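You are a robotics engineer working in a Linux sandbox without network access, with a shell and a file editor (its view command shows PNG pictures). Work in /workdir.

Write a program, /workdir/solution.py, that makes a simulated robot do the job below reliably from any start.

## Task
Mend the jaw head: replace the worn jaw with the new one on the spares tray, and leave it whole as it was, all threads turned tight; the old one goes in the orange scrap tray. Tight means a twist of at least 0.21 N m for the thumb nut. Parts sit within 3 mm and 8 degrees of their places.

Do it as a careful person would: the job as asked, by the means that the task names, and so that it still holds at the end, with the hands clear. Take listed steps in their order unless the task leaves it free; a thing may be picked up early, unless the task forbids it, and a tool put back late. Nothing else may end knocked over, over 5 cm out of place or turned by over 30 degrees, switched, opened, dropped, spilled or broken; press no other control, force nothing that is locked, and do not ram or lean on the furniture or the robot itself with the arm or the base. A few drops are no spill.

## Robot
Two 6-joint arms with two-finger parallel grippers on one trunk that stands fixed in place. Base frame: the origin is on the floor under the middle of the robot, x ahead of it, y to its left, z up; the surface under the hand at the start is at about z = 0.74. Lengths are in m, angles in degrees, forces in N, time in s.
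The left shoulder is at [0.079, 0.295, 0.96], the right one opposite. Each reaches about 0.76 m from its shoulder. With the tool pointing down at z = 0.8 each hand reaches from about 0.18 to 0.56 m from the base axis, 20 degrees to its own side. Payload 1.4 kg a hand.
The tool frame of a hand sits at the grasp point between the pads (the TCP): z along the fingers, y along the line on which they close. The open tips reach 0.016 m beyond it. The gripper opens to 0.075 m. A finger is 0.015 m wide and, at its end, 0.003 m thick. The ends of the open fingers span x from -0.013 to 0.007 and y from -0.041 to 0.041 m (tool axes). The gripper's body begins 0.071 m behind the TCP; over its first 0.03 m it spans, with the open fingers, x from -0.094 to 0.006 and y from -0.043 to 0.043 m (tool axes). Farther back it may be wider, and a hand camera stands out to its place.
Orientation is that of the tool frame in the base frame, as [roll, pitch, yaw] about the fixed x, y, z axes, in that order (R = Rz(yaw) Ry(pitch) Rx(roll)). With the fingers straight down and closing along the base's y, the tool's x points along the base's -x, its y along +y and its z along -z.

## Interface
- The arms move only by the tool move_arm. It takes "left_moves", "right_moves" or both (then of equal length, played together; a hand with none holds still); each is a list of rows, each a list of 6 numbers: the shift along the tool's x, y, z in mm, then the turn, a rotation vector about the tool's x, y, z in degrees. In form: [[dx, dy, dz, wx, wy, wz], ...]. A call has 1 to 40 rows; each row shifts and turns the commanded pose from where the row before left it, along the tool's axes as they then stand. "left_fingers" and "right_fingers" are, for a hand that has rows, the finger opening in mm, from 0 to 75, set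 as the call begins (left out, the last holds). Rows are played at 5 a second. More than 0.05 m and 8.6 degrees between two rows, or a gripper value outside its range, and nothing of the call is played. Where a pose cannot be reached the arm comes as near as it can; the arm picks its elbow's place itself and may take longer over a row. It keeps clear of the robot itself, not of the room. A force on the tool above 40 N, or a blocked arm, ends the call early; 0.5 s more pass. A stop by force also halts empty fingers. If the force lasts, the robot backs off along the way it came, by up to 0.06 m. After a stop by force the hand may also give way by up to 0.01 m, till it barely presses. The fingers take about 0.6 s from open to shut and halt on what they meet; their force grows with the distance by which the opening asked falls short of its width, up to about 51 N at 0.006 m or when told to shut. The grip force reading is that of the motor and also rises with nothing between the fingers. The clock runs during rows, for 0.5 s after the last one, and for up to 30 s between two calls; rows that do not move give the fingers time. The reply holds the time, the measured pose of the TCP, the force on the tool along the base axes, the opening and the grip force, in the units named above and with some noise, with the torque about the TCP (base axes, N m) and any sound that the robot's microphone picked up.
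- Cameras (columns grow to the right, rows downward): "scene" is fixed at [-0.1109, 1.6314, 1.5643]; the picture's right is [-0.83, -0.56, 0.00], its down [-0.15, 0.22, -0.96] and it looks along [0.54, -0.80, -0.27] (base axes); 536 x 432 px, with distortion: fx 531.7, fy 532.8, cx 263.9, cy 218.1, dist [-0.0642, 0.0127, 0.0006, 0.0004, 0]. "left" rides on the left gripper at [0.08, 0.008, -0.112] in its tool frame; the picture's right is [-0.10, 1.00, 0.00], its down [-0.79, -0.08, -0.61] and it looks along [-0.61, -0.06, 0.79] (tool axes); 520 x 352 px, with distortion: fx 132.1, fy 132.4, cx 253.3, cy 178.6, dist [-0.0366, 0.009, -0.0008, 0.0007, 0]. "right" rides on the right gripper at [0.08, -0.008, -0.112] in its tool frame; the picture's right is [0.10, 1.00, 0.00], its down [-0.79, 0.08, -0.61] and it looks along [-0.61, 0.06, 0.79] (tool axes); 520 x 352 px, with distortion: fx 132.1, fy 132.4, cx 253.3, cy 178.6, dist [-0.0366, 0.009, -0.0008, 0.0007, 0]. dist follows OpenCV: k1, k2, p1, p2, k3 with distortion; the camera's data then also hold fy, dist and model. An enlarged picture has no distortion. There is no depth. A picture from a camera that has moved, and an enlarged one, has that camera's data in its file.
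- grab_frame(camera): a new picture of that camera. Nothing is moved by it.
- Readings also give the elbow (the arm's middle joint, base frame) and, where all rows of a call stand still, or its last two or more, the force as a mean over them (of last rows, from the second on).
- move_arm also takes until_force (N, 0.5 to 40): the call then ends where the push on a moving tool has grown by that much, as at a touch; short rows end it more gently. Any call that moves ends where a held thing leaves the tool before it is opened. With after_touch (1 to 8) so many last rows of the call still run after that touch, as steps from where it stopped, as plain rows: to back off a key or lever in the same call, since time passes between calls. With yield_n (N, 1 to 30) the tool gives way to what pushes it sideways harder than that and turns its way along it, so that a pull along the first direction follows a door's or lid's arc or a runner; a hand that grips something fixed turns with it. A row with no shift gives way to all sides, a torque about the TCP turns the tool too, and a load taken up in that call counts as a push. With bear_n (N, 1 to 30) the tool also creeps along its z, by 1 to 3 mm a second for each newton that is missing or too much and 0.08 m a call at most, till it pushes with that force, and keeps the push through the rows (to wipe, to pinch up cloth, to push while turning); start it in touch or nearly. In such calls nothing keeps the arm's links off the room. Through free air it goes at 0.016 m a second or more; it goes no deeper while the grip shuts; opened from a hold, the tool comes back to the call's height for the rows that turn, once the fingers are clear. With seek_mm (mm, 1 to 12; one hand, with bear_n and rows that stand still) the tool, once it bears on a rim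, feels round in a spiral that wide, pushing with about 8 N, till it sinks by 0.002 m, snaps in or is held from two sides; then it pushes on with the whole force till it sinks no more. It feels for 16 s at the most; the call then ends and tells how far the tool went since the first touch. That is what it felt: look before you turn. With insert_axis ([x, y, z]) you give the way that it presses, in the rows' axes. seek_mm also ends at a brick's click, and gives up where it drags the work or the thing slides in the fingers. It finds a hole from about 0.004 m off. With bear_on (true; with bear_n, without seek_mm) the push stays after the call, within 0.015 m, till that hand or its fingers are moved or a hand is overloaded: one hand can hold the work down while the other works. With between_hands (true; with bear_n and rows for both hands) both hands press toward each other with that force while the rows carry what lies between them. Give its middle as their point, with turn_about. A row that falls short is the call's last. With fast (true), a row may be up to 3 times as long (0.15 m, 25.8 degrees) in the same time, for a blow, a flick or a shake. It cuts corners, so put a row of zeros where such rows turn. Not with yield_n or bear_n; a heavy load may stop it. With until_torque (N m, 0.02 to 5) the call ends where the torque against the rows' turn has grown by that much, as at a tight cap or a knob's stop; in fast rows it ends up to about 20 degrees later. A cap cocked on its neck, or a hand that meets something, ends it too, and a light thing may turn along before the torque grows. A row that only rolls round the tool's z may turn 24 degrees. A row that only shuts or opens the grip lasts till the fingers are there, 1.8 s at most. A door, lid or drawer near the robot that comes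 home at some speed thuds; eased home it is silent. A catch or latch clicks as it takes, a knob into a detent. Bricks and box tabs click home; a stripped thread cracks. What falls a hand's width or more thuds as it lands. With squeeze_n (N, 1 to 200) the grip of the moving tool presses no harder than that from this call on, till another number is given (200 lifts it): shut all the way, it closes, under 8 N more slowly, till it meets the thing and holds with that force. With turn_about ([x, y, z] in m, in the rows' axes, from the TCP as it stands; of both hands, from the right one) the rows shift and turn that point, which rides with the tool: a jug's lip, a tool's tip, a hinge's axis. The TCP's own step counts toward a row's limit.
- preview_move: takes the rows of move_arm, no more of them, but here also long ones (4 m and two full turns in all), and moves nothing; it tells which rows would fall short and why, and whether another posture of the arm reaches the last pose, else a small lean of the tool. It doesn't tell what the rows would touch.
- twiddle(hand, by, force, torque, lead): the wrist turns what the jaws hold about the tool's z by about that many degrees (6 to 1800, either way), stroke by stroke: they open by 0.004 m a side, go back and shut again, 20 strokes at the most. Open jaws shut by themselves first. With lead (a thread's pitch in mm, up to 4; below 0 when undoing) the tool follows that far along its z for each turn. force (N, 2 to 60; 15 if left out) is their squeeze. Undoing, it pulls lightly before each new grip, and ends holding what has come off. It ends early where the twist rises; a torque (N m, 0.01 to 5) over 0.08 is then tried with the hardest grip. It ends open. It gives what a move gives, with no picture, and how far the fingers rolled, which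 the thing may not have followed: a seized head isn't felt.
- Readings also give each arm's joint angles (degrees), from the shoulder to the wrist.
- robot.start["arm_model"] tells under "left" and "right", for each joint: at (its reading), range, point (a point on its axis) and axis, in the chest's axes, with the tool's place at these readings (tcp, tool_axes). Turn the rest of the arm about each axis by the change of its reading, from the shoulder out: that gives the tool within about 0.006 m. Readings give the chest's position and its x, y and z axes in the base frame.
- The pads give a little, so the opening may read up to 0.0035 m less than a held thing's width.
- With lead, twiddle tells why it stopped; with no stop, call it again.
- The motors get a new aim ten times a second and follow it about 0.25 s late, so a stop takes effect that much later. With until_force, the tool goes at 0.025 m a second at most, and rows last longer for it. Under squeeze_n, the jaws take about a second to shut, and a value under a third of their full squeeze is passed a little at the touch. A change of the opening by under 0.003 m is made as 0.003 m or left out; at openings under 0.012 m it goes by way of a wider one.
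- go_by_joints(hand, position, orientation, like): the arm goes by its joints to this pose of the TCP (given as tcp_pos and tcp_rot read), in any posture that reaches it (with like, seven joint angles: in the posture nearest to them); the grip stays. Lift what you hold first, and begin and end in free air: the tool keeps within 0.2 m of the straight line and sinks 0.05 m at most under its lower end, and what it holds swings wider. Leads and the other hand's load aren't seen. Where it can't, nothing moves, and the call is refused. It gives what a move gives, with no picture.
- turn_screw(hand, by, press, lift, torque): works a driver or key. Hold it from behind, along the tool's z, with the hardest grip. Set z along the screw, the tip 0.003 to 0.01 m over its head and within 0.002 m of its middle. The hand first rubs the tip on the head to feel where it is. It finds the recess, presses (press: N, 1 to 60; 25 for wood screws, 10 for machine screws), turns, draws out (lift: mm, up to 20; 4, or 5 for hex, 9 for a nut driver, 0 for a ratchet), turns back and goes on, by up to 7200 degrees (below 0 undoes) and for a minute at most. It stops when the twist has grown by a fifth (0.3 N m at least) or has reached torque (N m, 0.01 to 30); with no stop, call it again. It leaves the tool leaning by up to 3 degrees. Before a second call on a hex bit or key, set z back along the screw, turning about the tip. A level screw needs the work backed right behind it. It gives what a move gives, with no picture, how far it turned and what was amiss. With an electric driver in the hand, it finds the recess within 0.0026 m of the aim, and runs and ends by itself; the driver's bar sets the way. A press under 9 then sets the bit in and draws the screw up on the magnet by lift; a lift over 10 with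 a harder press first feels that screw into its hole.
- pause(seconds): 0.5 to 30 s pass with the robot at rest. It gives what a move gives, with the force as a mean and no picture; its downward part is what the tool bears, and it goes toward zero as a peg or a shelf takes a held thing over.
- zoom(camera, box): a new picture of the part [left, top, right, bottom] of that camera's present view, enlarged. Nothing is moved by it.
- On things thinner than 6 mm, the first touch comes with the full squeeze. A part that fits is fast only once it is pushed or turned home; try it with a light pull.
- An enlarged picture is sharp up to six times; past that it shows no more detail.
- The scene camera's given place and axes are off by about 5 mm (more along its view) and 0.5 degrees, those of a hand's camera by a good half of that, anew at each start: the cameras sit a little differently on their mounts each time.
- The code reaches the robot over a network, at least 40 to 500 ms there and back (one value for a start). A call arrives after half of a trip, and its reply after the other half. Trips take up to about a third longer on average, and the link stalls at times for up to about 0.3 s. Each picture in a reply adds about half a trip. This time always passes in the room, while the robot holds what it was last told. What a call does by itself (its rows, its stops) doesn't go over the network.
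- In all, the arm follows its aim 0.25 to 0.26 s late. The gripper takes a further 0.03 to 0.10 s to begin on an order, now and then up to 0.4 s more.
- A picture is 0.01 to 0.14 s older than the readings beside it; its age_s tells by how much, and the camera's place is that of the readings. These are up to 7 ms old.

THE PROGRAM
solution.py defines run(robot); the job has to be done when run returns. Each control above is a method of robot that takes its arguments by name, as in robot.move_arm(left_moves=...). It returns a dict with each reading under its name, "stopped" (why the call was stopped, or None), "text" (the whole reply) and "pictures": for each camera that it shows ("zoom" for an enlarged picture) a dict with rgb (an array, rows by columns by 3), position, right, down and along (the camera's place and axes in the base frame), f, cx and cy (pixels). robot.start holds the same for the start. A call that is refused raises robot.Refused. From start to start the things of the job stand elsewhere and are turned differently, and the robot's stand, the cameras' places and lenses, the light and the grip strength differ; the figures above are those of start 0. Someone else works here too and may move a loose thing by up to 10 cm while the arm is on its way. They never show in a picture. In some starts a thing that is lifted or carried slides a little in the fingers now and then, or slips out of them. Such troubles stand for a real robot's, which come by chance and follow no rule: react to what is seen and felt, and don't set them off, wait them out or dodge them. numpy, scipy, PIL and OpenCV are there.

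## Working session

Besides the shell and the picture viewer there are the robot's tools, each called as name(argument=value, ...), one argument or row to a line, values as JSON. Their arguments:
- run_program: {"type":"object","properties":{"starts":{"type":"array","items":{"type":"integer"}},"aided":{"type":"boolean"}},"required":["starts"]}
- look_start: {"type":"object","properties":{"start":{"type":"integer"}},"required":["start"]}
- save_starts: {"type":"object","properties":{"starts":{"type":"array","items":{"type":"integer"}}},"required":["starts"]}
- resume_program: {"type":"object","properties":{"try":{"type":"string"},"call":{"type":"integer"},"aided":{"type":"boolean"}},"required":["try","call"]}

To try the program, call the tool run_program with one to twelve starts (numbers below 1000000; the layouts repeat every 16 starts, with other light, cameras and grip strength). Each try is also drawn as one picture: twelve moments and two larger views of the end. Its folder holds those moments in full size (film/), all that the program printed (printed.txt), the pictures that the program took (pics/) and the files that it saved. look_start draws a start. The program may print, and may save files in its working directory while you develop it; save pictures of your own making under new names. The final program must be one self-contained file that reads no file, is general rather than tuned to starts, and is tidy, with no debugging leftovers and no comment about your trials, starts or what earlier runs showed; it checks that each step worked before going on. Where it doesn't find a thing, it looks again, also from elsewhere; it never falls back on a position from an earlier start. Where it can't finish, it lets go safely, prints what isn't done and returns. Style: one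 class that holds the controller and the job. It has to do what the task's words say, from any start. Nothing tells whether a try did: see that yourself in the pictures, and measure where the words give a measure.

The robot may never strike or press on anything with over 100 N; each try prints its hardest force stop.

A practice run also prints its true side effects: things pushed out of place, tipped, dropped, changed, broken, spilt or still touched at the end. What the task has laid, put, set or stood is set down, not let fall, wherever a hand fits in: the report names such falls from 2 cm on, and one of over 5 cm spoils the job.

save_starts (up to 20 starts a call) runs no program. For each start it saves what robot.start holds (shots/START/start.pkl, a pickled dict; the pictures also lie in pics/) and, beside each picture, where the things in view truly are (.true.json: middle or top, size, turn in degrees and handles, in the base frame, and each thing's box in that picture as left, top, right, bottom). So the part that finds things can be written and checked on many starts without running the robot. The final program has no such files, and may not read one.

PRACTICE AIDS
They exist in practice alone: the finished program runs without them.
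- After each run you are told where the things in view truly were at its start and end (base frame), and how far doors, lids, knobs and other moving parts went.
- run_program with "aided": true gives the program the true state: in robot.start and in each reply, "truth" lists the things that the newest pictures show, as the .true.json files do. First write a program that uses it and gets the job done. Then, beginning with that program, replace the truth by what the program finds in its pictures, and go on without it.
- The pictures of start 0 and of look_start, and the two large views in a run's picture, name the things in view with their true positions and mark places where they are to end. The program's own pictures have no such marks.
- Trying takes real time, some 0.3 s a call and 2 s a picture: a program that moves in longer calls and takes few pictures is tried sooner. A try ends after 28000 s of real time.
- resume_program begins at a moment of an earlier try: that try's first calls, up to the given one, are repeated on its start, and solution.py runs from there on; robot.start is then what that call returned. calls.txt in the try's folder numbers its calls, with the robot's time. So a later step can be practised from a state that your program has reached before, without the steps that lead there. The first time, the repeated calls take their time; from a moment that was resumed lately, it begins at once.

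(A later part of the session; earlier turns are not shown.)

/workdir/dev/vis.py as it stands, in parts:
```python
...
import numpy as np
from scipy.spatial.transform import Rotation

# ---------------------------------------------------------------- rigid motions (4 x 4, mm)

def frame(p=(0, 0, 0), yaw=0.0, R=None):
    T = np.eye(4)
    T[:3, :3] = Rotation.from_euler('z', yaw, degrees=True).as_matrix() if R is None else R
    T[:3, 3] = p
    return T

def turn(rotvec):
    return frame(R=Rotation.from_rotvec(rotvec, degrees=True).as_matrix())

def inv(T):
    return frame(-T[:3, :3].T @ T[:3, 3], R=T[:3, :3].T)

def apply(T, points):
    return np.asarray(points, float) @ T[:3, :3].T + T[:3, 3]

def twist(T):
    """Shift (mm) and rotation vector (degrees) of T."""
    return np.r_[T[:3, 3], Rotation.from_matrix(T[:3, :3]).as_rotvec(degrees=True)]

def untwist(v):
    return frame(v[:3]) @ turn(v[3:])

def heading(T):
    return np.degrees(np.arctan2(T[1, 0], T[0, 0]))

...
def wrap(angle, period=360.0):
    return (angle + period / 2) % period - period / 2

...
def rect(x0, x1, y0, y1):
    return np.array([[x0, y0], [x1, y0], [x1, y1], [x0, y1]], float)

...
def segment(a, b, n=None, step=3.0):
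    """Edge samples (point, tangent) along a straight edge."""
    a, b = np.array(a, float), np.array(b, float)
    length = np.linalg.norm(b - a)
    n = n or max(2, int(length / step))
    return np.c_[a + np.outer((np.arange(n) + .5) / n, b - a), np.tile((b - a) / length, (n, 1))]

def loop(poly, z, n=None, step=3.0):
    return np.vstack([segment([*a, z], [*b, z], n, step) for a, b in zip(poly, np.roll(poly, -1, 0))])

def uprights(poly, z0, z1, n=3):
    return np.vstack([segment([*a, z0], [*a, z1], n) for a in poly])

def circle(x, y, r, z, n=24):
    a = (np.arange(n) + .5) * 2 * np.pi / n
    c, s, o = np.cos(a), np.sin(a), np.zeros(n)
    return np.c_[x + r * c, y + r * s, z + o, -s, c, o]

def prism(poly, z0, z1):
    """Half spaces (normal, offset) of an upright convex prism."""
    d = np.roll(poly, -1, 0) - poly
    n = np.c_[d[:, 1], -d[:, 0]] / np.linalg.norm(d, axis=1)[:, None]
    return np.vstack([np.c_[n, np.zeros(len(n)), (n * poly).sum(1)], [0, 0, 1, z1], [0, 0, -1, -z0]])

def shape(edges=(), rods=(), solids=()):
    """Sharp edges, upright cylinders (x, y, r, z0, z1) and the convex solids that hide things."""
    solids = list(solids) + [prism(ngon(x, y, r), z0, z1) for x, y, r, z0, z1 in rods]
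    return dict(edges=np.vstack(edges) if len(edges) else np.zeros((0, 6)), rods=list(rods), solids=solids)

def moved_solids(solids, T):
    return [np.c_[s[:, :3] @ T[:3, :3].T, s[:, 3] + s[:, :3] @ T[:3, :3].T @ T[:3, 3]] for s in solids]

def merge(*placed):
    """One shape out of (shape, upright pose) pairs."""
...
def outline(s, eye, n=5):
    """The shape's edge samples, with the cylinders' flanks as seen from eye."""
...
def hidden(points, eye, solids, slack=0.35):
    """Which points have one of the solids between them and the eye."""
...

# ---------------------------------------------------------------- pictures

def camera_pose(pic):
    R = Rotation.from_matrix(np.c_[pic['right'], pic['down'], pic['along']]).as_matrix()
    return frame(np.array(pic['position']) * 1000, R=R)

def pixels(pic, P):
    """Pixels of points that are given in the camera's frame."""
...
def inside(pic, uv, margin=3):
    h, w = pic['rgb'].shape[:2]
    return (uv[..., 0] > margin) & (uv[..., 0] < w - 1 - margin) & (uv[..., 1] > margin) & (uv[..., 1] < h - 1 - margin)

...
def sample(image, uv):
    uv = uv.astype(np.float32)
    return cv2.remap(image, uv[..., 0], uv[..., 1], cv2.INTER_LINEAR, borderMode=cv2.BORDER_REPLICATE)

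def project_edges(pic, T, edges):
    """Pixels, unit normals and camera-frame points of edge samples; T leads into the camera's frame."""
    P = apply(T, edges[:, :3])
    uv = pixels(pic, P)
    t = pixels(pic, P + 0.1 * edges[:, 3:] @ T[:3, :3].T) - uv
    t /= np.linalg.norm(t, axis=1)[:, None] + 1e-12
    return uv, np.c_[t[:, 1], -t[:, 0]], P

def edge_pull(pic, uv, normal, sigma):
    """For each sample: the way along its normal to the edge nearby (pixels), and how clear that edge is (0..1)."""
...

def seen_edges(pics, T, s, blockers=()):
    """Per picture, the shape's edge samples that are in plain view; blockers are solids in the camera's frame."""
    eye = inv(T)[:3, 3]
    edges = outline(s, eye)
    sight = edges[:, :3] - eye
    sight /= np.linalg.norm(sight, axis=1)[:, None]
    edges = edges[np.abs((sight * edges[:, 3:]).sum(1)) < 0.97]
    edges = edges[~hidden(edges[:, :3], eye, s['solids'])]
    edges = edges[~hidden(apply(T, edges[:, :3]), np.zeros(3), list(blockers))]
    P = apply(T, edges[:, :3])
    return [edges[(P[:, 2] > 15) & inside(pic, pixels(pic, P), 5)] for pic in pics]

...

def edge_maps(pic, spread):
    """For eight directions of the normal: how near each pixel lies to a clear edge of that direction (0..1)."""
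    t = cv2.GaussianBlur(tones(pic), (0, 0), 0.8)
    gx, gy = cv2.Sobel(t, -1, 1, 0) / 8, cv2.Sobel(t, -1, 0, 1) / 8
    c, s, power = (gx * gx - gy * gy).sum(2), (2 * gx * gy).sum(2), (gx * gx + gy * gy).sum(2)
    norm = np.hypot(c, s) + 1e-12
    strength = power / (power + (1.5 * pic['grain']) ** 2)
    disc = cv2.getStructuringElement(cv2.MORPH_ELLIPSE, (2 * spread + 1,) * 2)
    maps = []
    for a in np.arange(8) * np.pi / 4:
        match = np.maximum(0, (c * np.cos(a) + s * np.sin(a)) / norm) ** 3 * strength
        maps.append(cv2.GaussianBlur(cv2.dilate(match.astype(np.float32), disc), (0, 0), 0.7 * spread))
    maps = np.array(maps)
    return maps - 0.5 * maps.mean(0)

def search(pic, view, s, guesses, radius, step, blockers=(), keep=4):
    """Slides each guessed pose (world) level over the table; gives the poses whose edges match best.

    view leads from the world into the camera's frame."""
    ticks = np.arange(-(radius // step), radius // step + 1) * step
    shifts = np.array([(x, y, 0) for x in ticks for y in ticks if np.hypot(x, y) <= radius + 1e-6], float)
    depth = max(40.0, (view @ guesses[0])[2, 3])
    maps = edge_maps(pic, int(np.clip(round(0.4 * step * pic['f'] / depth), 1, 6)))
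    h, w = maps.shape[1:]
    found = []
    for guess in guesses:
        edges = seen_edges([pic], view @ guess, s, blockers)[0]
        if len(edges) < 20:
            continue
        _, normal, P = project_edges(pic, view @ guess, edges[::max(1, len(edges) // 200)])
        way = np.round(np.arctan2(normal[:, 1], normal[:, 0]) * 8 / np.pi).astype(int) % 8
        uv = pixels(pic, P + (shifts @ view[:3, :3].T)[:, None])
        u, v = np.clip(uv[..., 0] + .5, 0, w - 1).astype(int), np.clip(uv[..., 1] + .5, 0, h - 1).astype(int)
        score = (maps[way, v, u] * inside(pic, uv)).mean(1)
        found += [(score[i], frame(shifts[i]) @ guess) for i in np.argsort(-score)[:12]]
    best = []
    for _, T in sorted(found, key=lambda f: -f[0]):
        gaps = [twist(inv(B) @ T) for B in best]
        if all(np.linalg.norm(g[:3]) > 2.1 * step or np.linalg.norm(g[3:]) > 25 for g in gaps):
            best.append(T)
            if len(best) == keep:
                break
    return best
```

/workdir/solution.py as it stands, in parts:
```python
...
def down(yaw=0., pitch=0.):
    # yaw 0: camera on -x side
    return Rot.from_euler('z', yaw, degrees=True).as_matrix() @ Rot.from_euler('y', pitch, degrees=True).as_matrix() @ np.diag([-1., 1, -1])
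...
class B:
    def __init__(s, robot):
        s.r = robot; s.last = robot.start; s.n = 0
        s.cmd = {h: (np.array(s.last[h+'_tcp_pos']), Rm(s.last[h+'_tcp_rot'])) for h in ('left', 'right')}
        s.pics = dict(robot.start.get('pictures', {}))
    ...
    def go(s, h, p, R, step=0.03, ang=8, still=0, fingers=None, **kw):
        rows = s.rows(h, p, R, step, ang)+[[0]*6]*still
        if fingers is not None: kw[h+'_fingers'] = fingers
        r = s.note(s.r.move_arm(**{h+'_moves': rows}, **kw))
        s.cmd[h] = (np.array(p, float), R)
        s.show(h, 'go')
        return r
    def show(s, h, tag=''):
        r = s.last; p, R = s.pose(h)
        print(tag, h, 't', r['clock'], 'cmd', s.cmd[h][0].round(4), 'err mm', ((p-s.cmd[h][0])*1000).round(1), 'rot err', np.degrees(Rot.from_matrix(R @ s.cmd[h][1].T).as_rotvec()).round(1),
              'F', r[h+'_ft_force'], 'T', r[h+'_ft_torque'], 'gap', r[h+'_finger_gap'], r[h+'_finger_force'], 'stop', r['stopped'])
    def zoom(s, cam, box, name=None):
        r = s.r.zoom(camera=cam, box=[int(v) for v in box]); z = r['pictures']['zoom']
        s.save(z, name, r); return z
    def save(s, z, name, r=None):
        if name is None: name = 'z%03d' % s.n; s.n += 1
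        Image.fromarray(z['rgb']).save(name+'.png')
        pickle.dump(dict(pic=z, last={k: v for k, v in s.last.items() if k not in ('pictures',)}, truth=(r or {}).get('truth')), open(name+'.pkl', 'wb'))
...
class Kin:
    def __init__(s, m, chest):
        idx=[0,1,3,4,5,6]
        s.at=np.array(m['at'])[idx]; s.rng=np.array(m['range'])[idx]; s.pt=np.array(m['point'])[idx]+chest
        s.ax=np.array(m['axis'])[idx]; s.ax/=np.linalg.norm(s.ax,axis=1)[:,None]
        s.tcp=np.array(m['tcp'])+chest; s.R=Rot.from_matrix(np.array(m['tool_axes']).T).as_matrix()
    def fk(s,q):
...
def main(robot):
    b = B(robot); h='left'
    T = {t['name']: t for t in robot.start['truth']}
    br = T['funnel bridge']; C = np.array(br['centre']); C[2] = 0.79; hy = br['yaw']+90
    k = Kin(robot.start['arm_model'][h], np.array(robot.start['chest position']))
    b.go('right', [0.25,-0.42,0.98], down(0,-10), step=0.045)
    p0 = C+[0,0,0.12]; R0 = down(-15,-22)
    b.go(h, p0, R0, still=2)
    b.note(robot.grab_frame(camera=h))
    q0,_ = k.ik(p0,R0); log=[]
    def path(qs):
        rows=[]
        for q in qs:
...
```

```bash
cd /workdir
cat > dev/parts.py <<'EOF'
from vis import *

# ---------------------------------------------------------------- the parts (mm, each standing on z = 0)

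STUDS = (-70.0, 70.0)
POCKETS = (45.0, 135.0, -135.0, -45.0)


def hull(points):
    faces = np.unique(ConvexHull(points).equations.round(5), axis=0)
    return np.c_[faces[:, :3], -faces[:, 3]]


def base_shape():
    plate = rect(-58, 78, -92, 92)
    edges = [loop(plate, 17, step=5), loop(plate, 2, step=5), circle(69, 0, 4, 64.5, 8)]
    rods = [(69, 0, 4.6, 20, 62)]
    for y in STUDS:
        side = np.sign(y)
        edges += [circle(0, y, 9, 20, 16), circle(0, side * 104, 4.7, 7.5, 10),
                  loop(rect(-12, 12, *sorted([side * 92, side * 114])), 4, 4)]
        rods += [(0, y, 9, 20, 65)]
    return shape(edges, rods, [prism(plate, 0, 17)])


def nut_shape():
    return shape([circle(0, 0, 15, 4.5, 32), circle(0, 0, 15, 13.7, 32), circle(0, 0, 4.1, 14, 12)], [(0, 0, 15, 4.3, 14)])


def bridge_shape():
    plate = rect(-21, 21, -86, 86)
    edges = [loop(plate, 0.5, step=4), loop(plate, 8, step=4), circle(0, 0, 19.8, 29.8, 36), circle(0, 0, 20, 8, 36)]
    return shape(edges, [(0, 0, 20, 8, 30)], [prism(plate, 0, 8)])


def ring_shape():
    tab = rect(-88, -53, -7, 7)
    edges = [circle(0, 0, 53.7, 0, 80), circle(0, 0, 53.7, 8, 80), circle(-79, 0, 6.2, 32, 14)]
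    for z in (0, 8):
        edges += [segment([*a, z], [*b, z]) for a, b in zip(tab[[2, 3, 0]], tab[[3, 0, 1]])]
    return shape(edges, [(0, 0, 53.7, 0, 8), (-79, 0, 7, 8, 30)], [prism(tab, 0, 8)])


def jaw_shape():
    body = np.array([[-17, -4], [-11, -10], [17, -10], [17, 10], [-11, 10], [-17, 4]], float)
    return shape([loop(body, 0), loop(body, 36), uprights(body, 0, 36, 10)], [], [prism(body, 0, 36)])


def finger_shape(gap):
    """The outlines of both fingers in the tool's frame, as the hand's camera sees them."""
    far = [(-10.7, 0, 8), (-17.9, 0.07, 0), (-31.4, 1.0, -15), (-49.2, 2.16, -35)]
    outer = [(6.57, 2.59, 15), (6.55, 3.96, 8), (6.47, 5.39, 0), (6.75, 7.54, -12.84), (6.74, 16.84, -35), (6.98, 24.9, -55)]
    tip = [(5.6, 0.5, 16), (5.6, 2, 16)]
    lines = [(np.array(line) + [0, gap / 2, 0]) * [1, side, 1] for line in (far, outer, tip) for side in (1, -1)]
    return shape([segment(a, b, 6) for line in lines for a, b in zip(line, line[1:])])


def gripper_solids(gap):
    """What the gripper hides, a little enlarged, in the tool's frame."""
    tip = [(8, -1, 17), (8, 4, 17), (-3, -1, 17), (-3, 4, 17), (8, -1, -14), (8, 9, -14), (-31, -1, -14), (-31, 5, -14)]
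    root = [(8, -1, -12), (8, 9, -12), (-29, -1, -12), (-29, 5, -12), (8, 0, -71), (8, 33, -71), (-75, 1, -71), (-75, 25, -71)]
    fingers = [hull((np.array(p) + [0, gap / 2, 0]) * [1, side, 1]) for p in (tip, root) for side in (1, -1)]
    return fingers + [prism(rect(-94, 9, -65, 65), -220, -62)]


BASE = base_shape()
SHAPES = dict(nut=nut_shape(), bridge=bridge_shape(), ring=ring_shape(), jaw=jaw_shape())
EOF
python3 - <<'EOF'
s=open('dev/vis.py').read()
s=s.replace("from scipy.spatial.transform import Rotation\n","from scipy.optimize import least_squares\nfrom scipy.spatial import ConvexHull\nfrom scipy.spatial.transform import Rotation\n",1)
a=s.index("def frame("); b=s.index("def inv(")
s=s[:a]+'''def frame(p=(0, 0, 0), yaw=0.0, R=None):
    c, s = np.cos(np.radians(yaw)), np.sin(np.radians(yaw))
    T = np.array([[c, -s, 0, p[0]], [s, c, 0, p[1]], [0, 0, 1, p[2]], [0, 0, 0, 1]], float)
    if R is not None:
        T[:3, :3] = R
    return T

def turn(rotvec):
    return frame(R=cv2.Rodrigues(np.radians(np.array(rotvec, float)))[0])

'''+s[b:]
a=s.index("def seen_edges("); b=s.index("def edge_maps(")
s=s[:a]+'''def seen_edges(pic, T, s, blockers=()):
    """The shape's edge samples that are in plain view; blockers are solids in the camera's frame."""
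    eye = inv(T)[:3, 3]
    edges = outline(s, eye)
    P = apply(T, edges[:, :3])
    sight = edges[:, :3] - eye
    endwise = np.abs((sight * edges[:, 3:]).sum(1)) > 0.97 * np.linalg.norm(sight, axis=1)
    edges = edges[(P[:, 2] > 15) & inside(pic, pixels(pic, P), 5) & ~endwise]
    edges = edges[~hidden(edges[:, :3], eye, s['solids'])]
    return edges[~hidden(apply(T, edges[:, :3]), np.zeros(3), list(blockers))]

def refine(shots, T, blockers=(), reach=6.0, give=(10, 10, 10, 5, 5, 5), anchor=None):
    """Fits the pose T (shape to camera) to the edges in (picture, shape) pairs.

    reach: how far to look for an edge at first (pixels).
    give: how far (mm, degrees, in the shape's axes) the pose may be expected to lie from the anchor.
    Returns the pose, the share of the samples that lie on an edge, and their number."""
    anchor = T if anchor is None else anchor
    prior = np.diag(1 / np.array(give, float) ** 2)
    nudges = [untwist(0.01 * d) for d in np.eye(6)]
    sigmas = [*np.geomspace(reach, 1, int(np.ceil(3 * np.log(reach))) + 1), 1.0]
    for k, sigma in enumerate(sigmas):
        if k % 3 == 0 or k == len(sigmas) - 1:
            visible = [(pic, seen_edges(pic, T, s, blockers)) for pic, s in shots]
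            visible = [(pic, edges) for pic, edges in visible if len(edges)]
            if not visible:
                return T, 0.0, 0
        for _ in range(2):
            rows, pulls = [], []
            for pic, edges in visible:
                uv, normal, _ = project_edges(pic, T, edges)
                pulls.append(edge_pull(pic, uv, normal, sigma))
                rows.append(np.stack([((pixels(pic, apply(T @ d, edges[:, :3])) - uv) * normal).sum(1) * 100 for d in nudges], 1))
            J, (pull, clear) = np.vstack(rows), np.hstack(pulls)
            w = clear / (1 + (pull / sigma) ** 2) / (2 * sigma) ** 2
            off = twist(inv(anchor) @ T)
            T = T @ untwist(np.linalg.solve(J.T @ (J * w[:, None]) + prior, J.T @ (w * pull) - prior @ off))
    return T, float(np.mean((clear > 0.3) & (np.abs(pull) < 1.2))), len(pull)

'''+s[b:]
s=s.replace("seen_edges([pic], view @ guess, s, blockers)[0]","seen_edges(pic, view @ guess, s, blockers)")
s+='''
def colours(pic):
    """Masks of the colours that matter here, judged against the grey of the table."""
    if 'colours' not in pic:
        r, g, b = cv2.split(np.log(cv2.GaussianBlur(pic['rgb'].astype(np.float32), (0, 0), 0.8) + 6))
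        warm, yellow = r - g, g - b
        grey = (np.abs(warm) < 0.2) & (np.abs(yellow) < 0.25)
        if grey.mean() > 0.1:
            warm, yellow = warm - np.median(warm[grey]), yellow - np.median(yellow[grey])
        pic['colours'] = dict(red=(warm > 0.35) & (yellow < 0.55 * warm),
                              orange=(warm > 0.55) & (yellow > 0.55 * warm) & (yellow < 1.8 * warm),
                              brass=(yellow > 0.4) & (warm > 0.05) & (warm < 0.62 * yellow),
                              green=(warm < -0.3) & (yellow > 0.1))
    return pic['colours']

def on_plane(pic, camera, uv, z):
    """Where the rays through these pixels meet the level plane at height z."""
    K = np.array([[pic['f'], 0, pic['cx']], [0, pic.get('fy', pic['f']), pic['cy']], [0, 0, 1]])
    dist = np.zeros(5) if pic.get('dist') is None else np.array(pic['dist'], float)
    xy = cv2.undistortPoints(np.array(uv, float).reshape(-1, 1, 2), K, dist).reshape(-1, 2)
    rays = np.c_[xy, np.ones(len(xy))] @ camera[:3, :3].T
    return camera[:3, 3] + rays * ((z - camera[2, 3]) / np.minimum(rays[:, 2], -1e-3))[:, None]

def plan_view(pic, camera, image, middle, half, cell, z):
    """The image as seen from above on the plane at height z, and which cells the picture covers."""
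    ticks = np.arange(-half, half + cell / 2, cell)
    grid = np.stack(np.broadcast_arrays(middle[0] + ticks[:, None], middle[1] + ticks[None, :], float(z)), -1)
    P = apply(inv(camera), grid)
    uv = pixels(pic, P)
    seen = inside(pic, uv, 1) & (P[..., 2] > 0.3 * np.linalg.norm(P, axis=-1))
    return sample(image.astype(np.float32), uv), seen, grid

def patches(pic, camera, colour, middle, half, z, cell=3.0, join=9.0):
    """Middle and area (mm2) of the patches of a colour on the plane at height z, the largest first."""
    mask, seen, grid = plan_view(pic, camera, colours(pic)[colour], middle, half, cell, z)
    mask = (mask > 0.5) & seen
    count, labels = cv2.connectedComponents(cv2.dilate(mask.astype(np.uint8), np.ones((int(join / cell) | 1,) * 2)))
    cells = [grid[(labels == k) & mask] for k in range(1, count)]
    return sorted(((c.mean(0), len(c) * cell ** 2) for c in cells), key=lambda f: -f[1])

# ---------------------------------------------------------------- kinematics

def forward(arm, q):
    """Tool pose in the base frame for six joint angles, and its Jacobian (per degree)."""
    T, axes, points = np.eye(4), [], []
    for axis, point, angle in zip(arm.axes, arm.points, q - arm.rest):
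        axes.append(T[:3, :3] @ axis)
        points.append(apply(T, point))
        step = turn(axis * angle)
        step[:3, 3] = point - step[:3, :3] @ point
        T = T @ step
    T = T @ arm.tcp
    axes = np.array(axes)
    return T, np.vstack([np.radians(np.cross(axes, T[:3, 3] - np.array(points))).T, axes.T])

def difference(A, B):
    """Shift and turn (about the pose's own point, in the outer axes) that lead from pose B to pose A."""
    return np.r_[A[:3, 3] - B[:3, 3], twist(frame(R=A[:3, :3] @ B[:3, :3].T))[3:]]

def nudged(T, d):
    return frame(T[:3, 3] + d[:3], R=turn(d[3:])[:3, :3] @ T[:3, :3])

def inverse(arm, T, q):
    """Joint angles near q for a tool pose, and how many degrees are left to the nearest limit (below 0: out of reach)."""
    q, scale = np.array(q, float), np.array([1, 1, 1, 3, 3, 3])
    for _ in range(25):
        now, J = forward(arm, q)
        error = difference(T, now) * scale
        if np.linalg.norm(error) < 0.02:
            return q, min((q - arm.limits[:, 0]).min(), (arm.limits[:, 1] - q).min())
        J = J * scale[:, None]
        step = np.linalg.solve(J.T @ J + 0.01 * np.eye(6), J.T @ error)
        q += step * min(1, 25 / np.abs(step).max())
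    return q, -np.linalg.norm(error)

def pointing(point, yaw, tilt, pad=(1, 0, 10)):
    """Tool pose with the pads at the point, the camera behind as seen along yaw, and the fingers raised forward by tilt."""
    return frame(point, yaw) @ turn([0, -tilt, 0]) @ frame(R=np.diag([-1., 1, -1])) @ frame(-np.array(pad, float))

def bearing(T):
    """The yaw of a tool pose, as pointing takes it."""
    return np.degrees(np.arctan2(-T[0, 1], T[1, 1]))
'''
open('dev/vis.py','w').write(s)
EOF
cat > dev/job.py <<'EOF'
from parts import *

SIDES = ('left', 'right')
WIGGLE = np.array([0.8, 0.7, -0.9, 1.5, 1.5, 1.5])
SHOULDER_UP = 0


class Trouble(Exception):
    """A step did not work and could not be put right."""


class JawHeadJob:
    """Mends the jaw head. Poses are 4 x 4 matrices in mm, in the head's own frame unless they say otherwise."""

    def __init__(self, robot):
        self.robot = robot
        self.reading = robot.start
        self.head = frame([0, 0, 740])
        self.arms = [self.make_arm(side) for side in SIDES]
        self.sightings = []
        self.parts = {}
        for k, angle in enumerate(POCKETS):
            self.add_part(f'jaw {k + 1}', 'jaw', frame([0, 0, 20], angle) @ frame([30, 0, 0]))
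        self.add_part('cam ring', 'ring', frame([0, 0, 56]))
        self.add_part('funnel bridge', 'bridge', frame([0, 0, 65]))
        for k, y in enumerate(STUDS):
            self.add_part(f'thumb nut {k + 1}', 'nut', frame([0, y, 73]))

    def add_part(self, name, kind, seat, pose=None):
        part = SimpleNamespace(name=name, kind=kind, shape=SHAPES[kind], seat=seat, pose=seat if pose is None else pose,
                               seated=pose is None)
        self.parts[name] = part
        return part

    def make_arm(self, side):
        model, used = self.robot.start['arm_model'][side], [0, 1, 3, 4, 5, 6]
        chest = frame(np.array(self.reading['chest position']) * 1000, R=np.array(self.reading['chest axes']).T)
        axes = np.array(model['axis'])[used] @ chest[:3, :3].T
        tcp = chest @ frame(np.array(model['tcp']) * 1000, R=np.array(model['tool_axes']).T)
        arm = SimpleNamespace(side=side, rest=np.array(model['at'])[used], limits=np.array(model['range'])[used],
                              points=apply(chest, np.array(model['point'])[used] * 1000),
                              axes=axes / np.linalg.norm(axes, axis=1)[:, None],
                              tcp=frame(tcp[:3, 3], R=Rotation.from_matrix(tcp[:3, :3]).as_matrix()),
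                              offsets=np.zeros(6), fix=np.zeros(6), sag=np.zeros(6), held=None, grip=None, finger_shots=[])
        arm.command = self.read_pose(arm)
        arm.q = self.read_joints(arm)
        arm.lens = {k: v for k, v in self.robot.start['pictures'][side].items()}
        arm.mount = inv(camera_pose(arm.lens)) @ arm.command
        arm.given_mount = arm.mount
        return arm

    # ------------------------------------------------------------ readings

    def read_pose(self, arm):
        R = Rotation.from_euler('xyz', self.reading[arm.side + '_tcp_rot'], degrees=True).as_matrix()
        return frame(np.array(self.reading[arm.side + '_tcp_pos']) * 1000, R=R)

    def read_joints(self, arm):
        return inverse(arm, self.read_pose(arm), np.array(self.reading[arm.side + '_joint angles'])[[0, 1, 3, 4, 5, 6]])[0]

    def gap(self, arm):
        return self.reading[arm.side + '_finger_gap'] * 1000

    def modelled(self, arm, q):
        return inv(self.head) @ forward(arm, q + arm.offsets)[0]

    def tool(self, arm):
        """Where the tool truly is, as far as the readings and the last look tell."""
        return nudged(self.modelled(arm, self.read_joints(arm)), arm.fix)

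    def aim(self, arm):
        """Where the tool should come to rest with its present command."""
        return nudged(self.modelled(arm, arm.q), arm.fix + arm.sag)

    def camera(self, arm):
        return self.tool(arm) @ inv(arm.mount)

    def azimuth(self, arm, point):
        d = np.asarray(point)[:3] - apply(inv(self.head), arm.points[0])
        return np.degrees(np.arctan2(d[1], d[0]))

    def span(self, arm, point):
        return np.linalg.norm((np.asarray(point)[:3] - apply(inv(self.head), arm.points[0]))[:2])

    # ------------------------------------------------------------ moving

    def solve(self, arm, T, near=None):
        """Motor angles that bring the tool to T, and the room left to the joints' limits."""
        if near is None:
            swing = wrap(self.azimuth(arm, T[:3, 3]) + heading(self.head))
            roll = wrap(bearing(T) + heading(self.head) - swing)
            near = np.array([swing * arm.axes[0, 2], 25, 70, 60, 90, roll * np.sign(arm.axes[5, 2])])
        q, room = inverse(arm, self.head @ nudged(T, -arm.fix - arm.sag), near + arm.offsets)
        return q - arm.offsets, room

    def play(self, arm, path, fingers=None, **options):
        """Sends the arm through a list of motor angles."""
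        for start in range(0, len(path), 40):
            rows, pose = [], arm.command
            for q in path[start:start + 40]:
                step = forward(arm, q)[0]
                rows.append([float(v) for v in twist(inv(pose) @ step)])
                pose = step
            if fingers is not None:
                options[arm.side + '_fingers'] = float(fingers)
            self.reading = self.robot.move_arm(**{arm.side + '_moves': rows}, **options)
            if self.reading['stopped'] or 'out of reach' in self.reading['text']:
                arm.command, arm.q = self.read_pose(arm), self.read_joints(arm)
                return False
            arm.command, arm.q = pose, q
        return True

    def line(self, arm, poses, speed=30.0, spin=7.5):
        """Motor angles along straight lines through the poses; the wrist turns the way that stays within its range."""
        path, q, A = [], arm.q, self.aim(arm)
        for B in poses:
            out = [self.azimuth(arm, T[:3, 3]) for T in (A, B)]
            swing = wrap(bearing(B) - out[1]) - wrap(bearing(A) - out[0]) + wrap(out[1] - out[0])
            rest = difference(frame(yaw=-swing) @ B, A)[3:]
            shift = B[:3, 3] - A[:3, 3]
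            n = int(np.ceil(max(np.linalg.norm(shift) / speed, np.hypot(swing, np.linalg.norm(rest)) / spin, 1)))
            for s in np.arange(1, n + 1) / n:
                R = frame(yaw=s * swing) @ turn(s * rest) @ A
                q, room = self.solve(arm, frame(A[:3, 3] + s * shift, R=R[:3, :3]), q)
                if room < -4:
                    raise Trouble(f'the {arm.side} arm does not reach far enough')
                path.append(q)
            A = B
        return path

    @staticmethod
    def wiggle(q, size=1.5, n=16):
        """A dying wiggle, which leaves every joint in the middle of its friction and its play."""
        return [q + WIGGLE * a * (-1) ** k for k, a in enumerate(np.linspace(size, 0.2, n))] + [q, q]

    def move(self, arm, *poses, settle=False, speed=30.0, fingers=None, **options):
        path = self.line(arm, poses, speed)
        path += [path[-1]] + (self.wiggle(path[-1]) if settle else [])
        done = self.play(arm, path, fingers, **options)
        if done and settle:
            lag = difference(self.modelled(arm, self.read_joints(arm)), self.modelled(arm, arm.q)) - arm.sag
            arm.sag = arm.sag + lag * (1.0 if np.linalg.norm(lag[:3]) > 2.0 else 0.4)
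        return done

    def set_fingers(self, arm, opening, rows=4, **options):
        self.play(arm, [arm.q] * rows, opening, **options)

    def in_base(self, arm, x, y, z, yaw, tilt):
        """A pose given in the base frame, with y and yaw counted toward the arm's own side."""
        out = 1 if arm.side == 'left' else -1
        return inv(self.head) @ pointing([x, out * y, z], out * yaw, tilt)

    def park(self, arm):
        self.travel(arm, self.in_base(arm, 290, 400, 960, 10, 20))

    def travel(self, arm, goal, height=135.0, **options):
        """Up to a safe height, across and down."""
        start = self.aim(arm)
        ends = [frame([0, 0, max(0, height - T[2, 3])]) @ T for T in (start, goal)]
        return self.move(arm, *ends, goal, **options)

    # ------------------------------------------------------------ looking

    def snap(self, arm, points, least=44.0):
        """An enlarged picture that takes in the points."""
        P = apply(inv(self.camera(arm)), points)
        uv = pixels(arm.lens, P[P[:, 2] > 15] if (P[:, 2] > 15).any() else np.array([[0, 0, 1.0]]))
        size = np.array(arm.lens['rgb'].shape[1::-1], float)
        low, high = np.clip(uv.min(0), 0, size), np.clip(uv.max(0), 0, size)
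        half = size / size[0] * np.clip(((high - low + 6) / 2 * size[0] / size).max(), least, size[0] / 2)
        middle = np.clip((low + high) / 2, half, size - half)
        box = [int(round(v)) for v in (*(middle - half), *(middle + half))]
        return self.robot.zoom(camera=arm.side, box=box)['pictures']['zoom']

    def wide(self, arm):
        return self.robot.grab_frame(camera=arm.side)['pictures'][arm.side]

    def blockers(self, arm, but=None):
        """The solids, in the camera's frame, that may hide the head or the part named by but."""
        solids = moved_solids(gripper_solids(self.gap(arm)), arm.mount)
        if arm.held is not None and arm.held is not but:
            solids += moved_solids(arm.held.shape['solids'], arm.mount @ arm.grip)
        return solids

    def head_shape(self, but=None):
        return merge((BASE, np.eye(4)), *[(p.shape, p.seat) for p in self.parts.values() if p.seated and p is not but])

    def best_fit(self, pic, view, s, guesses, blockers, radius, step, **options):
        """The best of the fits that start from the search's likeliest poses: pose (world), share, count."""
        reach = float(np.clip(1.2 * step * pic['f'] / max(40, (view @ guesses[0])[2, 3]), 3, 12))
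        fits = [refine([(pic, s)], view @ T, blockers, reach, **options) for T in search(pic, view, s, guesses, radius, step, blockers)]
        T, share, count = max(fits, key=lambda f: f[1] * f[2] / (f[2] + 15), default=(view @ guesses[0], 0.0, 0))
        return inv(view) @ T, share, count

    def look_at_head(self, arm, doubt=0.0, note=False):
        """Measures where the tool truly is from a picture of the head."""
        s = self.head_shape()
        pic = self.snap(arm, prism_corners(rect(-62, 78, -100, 100), 0, 90))
        view, blockers = inv(self.camera(arm)), self.blockers(arm)
        T, share, count = refine([(pic, s)], view, blockers, 7)
        if share < 0.75 or doubt:
            guesses = [frame([0, 0, z], yaw) for z in (-9, 0, 9) for yaw in (-4, 0, 4)]
            found, share, count = self.best_fit(pic, view, s, guesses, blockers, max(doubt, 16), 4)
            T = view @ found
        self.log('head', arm.side, round(share, 2), count, twist(inv(view) @ T))
        self.show('head', pic, T, s, blockers)
        if share < 0.68 or count < 100:
            return None
        q = self.read_joints(arm)
        if note:
            self.sightings.append((arm, q, inv(T)))
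            self.calibrate()
        arm.fix = difference(inv(T) @ arm.mount, self.modelled(arm, q))
        return pic

    def look_at_fingers(self, arm):
        """Measures how the camera sits on the hand."""
        gap = self.gap(arm)
        pic = self.snap(arm, apply(self.tool(arm), [[6, y * (gap / 2 + 14), z] for y in (-1, 1) for z in (26, -42)]))
        arm.finger_shots.append((pic, finger_shape(gap)))
        starts = [arm.mount] + [arm.given_mount @ frame(d) for d in ([3, 0, -4], [-3, 0, 4], [3, 0, 2], [-3, 0, -2], [0, 3, 0], [0, -3, 0])]
        fits = [refine(arm.finger_shots, T, reach=12, give=(3, 3, 4, .3, .3, .3), anchor=arm.given_mount) for T in starts]
        arm.mount, share, _ = max(fits, key=lambda f: f[1])
        self.log('fingers', arm.side, round(share, 2), twist(inv(arm.given_mount) @ arm.mount))
        return share

    def calibrate(self):
        """Fits the head's place and the joints' offsets to all sightings of the head."""
        def misfit(x):
            head = frame(x[:3], x[3])
            rows = [x[4:] / 2.0, [(x[2] - 740) / 5.0]]
            for arm, q, camera in self.sightings:
                offsets = x[4 + 6 * SIDES.index(arm.side):][:6]
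                rows.append(difference(head @ camera @ arm.mount, forward(arm, q + offsets)[0]) / [1, 1, 1, .2, .2, .2])
            return np.concatenate(rows)

        x = least_squares(misfit, np.r_[self.head[:3, 3], heading(self.head), self.arms[0].offsets, self.arms[1].offsets], method='lm').x
        self.head = frame(x[:3], x[3])
        for k, arm in enumerate(self.arms):
            arm.offsets, arm.fix = x[4 + 6 * k:10 + 6 * k], np.zeros(6)
        self.log('calib', x, np.abs(misfit(x)[13:]).max())

    # ------------------------------------------------------------ getting to know the bench

    def find_head(self):
        """Looks over the table for the red base plate and checks each red patch against the head's shape."""
        s = self.head_shape()
        for arm in self.arms:
            self.move(arm, self.in_base(arm, 330, 230, 990, -10, 22))
        for y, yaw in ((230, -10), (330, 15), (160, -35)):
            for arm in self.arms:
                self.move(arm, self.in_base(arm, 330, y, 990, yaw, 22))
            patches_seen = []
            for arm in self.arms:
                red = patches(self.wide(arm), self.camera(arm), 'red', [450, 0], 520, 20, cell=5, join=45)
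                patches_seen += [(self.span(arm, p), arm, p) for p, area in red if 3000 < area < 40000 and self.span(arm, p) < 620]
            for _, arm, p in sorted(patches_seen, key=lambda f: f[0])[:3]:
                pic = self.snap(arm, prism_corners(rect(-135, 135, -135, 135), 0, 60) + [p[0], p[1], 0])
                view, blockers = inv(self.camera(arm)), self.blockers(arm)
                found, share, count = self.best_fit(pic, view, s, [frame([p[0], p[1], 0], a) for a in range(0, 360, 6)], blockers, 54, 6)
                guesses = [frame([*found[:2, 3], z], heading(found) + a) for z in (-20, -10, 0, 10, 20) for a in (-3, 0, 3)]
                found, share, count = max((found, share, count), self.best_fit(pic, view, s, guesses, blockers, 28, 4), key=lambda f: f[1])
                self.log('find', arm.side, p, share, count, twist(found))
                self.show('find', pic, view @ found, s, blockers)
                if share > 0.66 and count > 150:
                    self.sightings.append((arm, self.read_joints(arm), inv(view @ found)))
                    self.head = self.head @ frame([*found[:2, 3], 0], heading(found))
                    self.calibrate()
                    return
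        raise Trouble('the jaw head was not found')

    def study_head(self, arm):
        """Looks at the head from several sides, which gives the errors of this arm and of its camera."""
        reach, out = self.span(arm, np.zeros(3)), self.azimuth(arm, np.zeros(3))
        if reach < 530:
            stands = [(-40, 0, 190, 0, 20), (0, 10, 160, 50, 20), (0, -10, 160, -50, 20), (-90, 0, 150, 0, 15)]
        else:
            stands = [(430 - reach, 0, 220, 0, 20), (470 - reach, -50, 170, 20, 28), (440 - reach, 60, 170, -25, 22)]
        seen, share = 0, 0.0
        for k, (x, y, z, yaw, tilt) in enumerate(stands):
            self.travel(arm, frame(yaw=out) @ pointing([x, y, z], yaw, tilt), settle=True, fingers=(60, 30, 45, 75)[k])
            share = self.look_at_fingers(arm)
            seen += self.look_at_head(arm, doubt=0 if seen else 40, note=True) is not None
        if seen < 2 or share < 0.5:
            raise Trouble(f'the {arm.side} hand could not be measured against the head')
        self.sightings = [s for s in self.sightings if s[0] is not arm] + [s for s in self.sightings if s[0] is arm][-seen:]
        self.calibrate()

    def survey(self):
        self.find_head()
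        self.worker, self.helper = sorted(self.arms, key=lambda arm: self.span(arm, np.zeros(3)))
        self.park(self.helper)
        self.study_head(self.worker)

    def log(self, *a):
        pass

    def show(self, *a):
        pass
EOF
cat >> dev/vis.py <<'EOF'

def prism_corners(poly, z0, z1):
    return np.array([[x, y, z] for x, y in poly for z in (z0, z1)], float)
EOF
sed -i '1i from types import SimpleNamespace\n' dev/vis.py
cat > dev/dbg.py <<'EOF'
import pickle, sys, traceback, time
from PIL import Image
np.set_printoptions(precision=2, suppress=True, linewidth=200)
class Dbg(JawHeadJob):
    n = 0; k = 0
    def log(self, *a):
        with open('log.txt', 'a') as f:
            print('%6.1f' % self.reading['clock'], *[round(float(x), 2) if isinstance(x, (float, np.floating)) else x for x in a], file=f)
    def show(self, tag, pic, T, s, blockers=()):
        img = pic['rgb'].copy(); E = seen_edges(pic, T, s, blockers)
        if len(E):
            uv, nn, P = project_edges(pic, T, E); pull, c = edge_pull(pic, uv, nn, 1.0)
            for (u, v), ok in zip(uv, (c > .3) & (abs(pull) < 1.2)): img[int(v + .5), int(u + .5)] = (0, 255, 0) if ok else (255, 0, 255)
        Dbg.n += 1; name = 'd%03d_%s' % (Dbg.n, tag.replace(' ', '_'))
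        Image.fromarray(img).save(name + '.jpg', quality=88)
        pickle.dump(dict(pic={k: (v if k != 'rgb' else cv2.imencode('.png', v)[1]) for k, v in pic.items() if k not in ('tones', 'colours')}, T=T, s=s, blockers=list(blockers)), open(name + '.pkl', 'wb'))
        self.log('   pic', name)
    def state(self, arm, tag=''):
        r = self.reading; h = arm.side
        self.log(tag, 'tool', self.tool(arm)[:3, 3], 'lag', difference(self.tool(arm), self.aim(arm)), 'F', r[h + '_ft_force'], 'T', r[h + '_ft_torque'], 'gap', self.gap(arm), r[h + '_finger_force'], r['stopped'], self.extra())
    def extra(self):
        return [l for l in self.reading['text'].split('\n') if not l.startswith(('clock', 'left_', 'right_', 'chest', 'head pan', 'left joints', 'right joints'))]
    def play(self, arm, path, fingers=None, **o):
        ok = super().play(arm, path, fingers, **o)
        if self.extra() or not ok: self.state(arm, 'NOTE')
        return ok
def guarded(f):
    def run(robot):
        try: f(robot)
        except Exception: print(traceback.format_exc()[-900:])
    return run
EOF
cat > dev/build.py <<'EOF'
import sys,re
def body(f): return re.sub(r'^from (vis|parts|job) import \*\n','',open('/workdir/dev/'+f).read(),flags=re.M)
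src=body('vis.py')+body('parts.py')+body('job.py')+'\n'+body('dbg.py')+'\n'+open(sys.argv[1]).read()
open('/workdir/solution.py','w').write(src); compile(src,'solution.py','exec')
EOF
cat > dev/x1.py <<'EOF'
@guarded
def run(robot):
    j = Dbg(robot); j.survey(); arm = j.worker
    nut = j.parts['thumb nut 1']; c = nut.seat[:3, 3]; out = j.azimuth(arm, c)
    def at(a, z): return pointing(c + [0, 0, 10 + z], out + a, 25)
    def look(tag):
        j.look_at_head(arm)
        pic = j.snap(arm, prism_corners(rect(-20, 20, -20, 20), 0, 25) + c); view = inv(j.camera(arm))
        T, sh, n = refine([(pic, nut.shape)], view @ nut.pose, j.blockers(arm), 10, give=(.3, .3, 5, .3, .3, .01))
        nut.pose = inv(view) @ T; j.log(tag, 'nut', twist(nut.pose), sh, n); j.show('nut', pic, T, nut.shape, j.blockers(arm))
    j.travel(arm, at(0, 25), settle=True, fingers=44); look('hover')
    nut.seated = False
    z = 0
    for k in range(24):
        j.move(arm, at(-55, z), settle=(k % 3 == 0)); j.state(arm, 'open %d' % k)
        if k % 3 == 0: look('stroke %d' % k); z = nut.pose[2, 3] - 73
        j.set_fingers(arm, 0, 7, squeeze_n=40); j.state(arm, 'shut')
        if k == 0:
            for a in (-52, -49, -46, -43, -40, -35): j.move(arm, at(a, z)); j.state(arm, 'a %d' % a)
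        j.move(arm, at(55, z)); j.state(arm, 'turned')
        z0 = j.tool(arm)[2, 3]
        j.move(arm, at(55, z + 12)); j.state(arm, 'pull')
        if j.tool(arm)[2, 3] - z0 > 7: break
        j.move(arm, at(55, z))
        j.set_fingers(arm, 44, 3)
    j.move(arm, at(55, z + 30), settle=True); j.state(arm, 'off'); nut.pose = frame([0,0,30]) @ nut.pose; look('off')
    j.move(arm, at(0, z + 30), settle=True); look('off')
EOF
python3 dev/build.py dev/x1.py
```

```text
(no output)
```

run_program(
  starts=[8],
  aided=true,
)

```text
start 8: the program ran to its end; ended at 444 s after 195 calls; force stops 0; side effects: none; picture: runs/007_start8/film.png
truly, at the start (base frame, m): jaw middle [0.504, 0.151, 0.781], turned 135.0 degrees; jaw middle [0.493, -0.149, 0.765], turned -10.0 degrees; cam ring middle [0.508, 0.13, 0.812], turned -90.0 degrees; funnel bridge middle [0.525, 0.13, 0.82], turned -90.0 degrees; thumb nut middle [0.525, 0.2, 0.82], turned -90.0 degrees; thumb nut middle [0.525, 0.06, 0.82], turned -90.0 degrees; worn jaw middle [0.504, 0.109, 0.781], turned -135.0 degrees; orange scrap tray top [0.64, -0.17, 0.744], turned -90.0 degrees; spares tray middle [0.497, -0.149, 0.748], turned -100.0 degrees
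truly, at the end (base frame, m): jaw middle [0.546, 0.109, 0.781], turned -45.0 degrees; jaw middle [0.504, 0.151, 0.781], turned 135.0 degrees; jaw middle [0.493, -0.149, 0.765], turned -10.0 degrees; cam ring middle [0.508, 0.13, 0.812], turned -90.0 degrees; funnel bridge middle [0.525, 0.13, 0.82], turned -90.0 degrees; thumb nut middle [0.525, 0.2, 0.82], turned -90.0 degrees; thumb nut middle [0.53, 0.062, 0.826], turned 151.0 degrees; worn jaw middle [0.504, 0.109, 0.781], turned -135.0 degrees; orange scrap tray top [0.64, -0.17, 0.744], turned -90.0 degrees; spares tray middle [0.497, -0.149, 0.748], turned -100.0 degrees; leaflet middle [0.76, 0.171, 0.873], turned -84.0 degrees; scrap tray middle [0.64, -0.17, 0.755], turned -90.0 degrees
```

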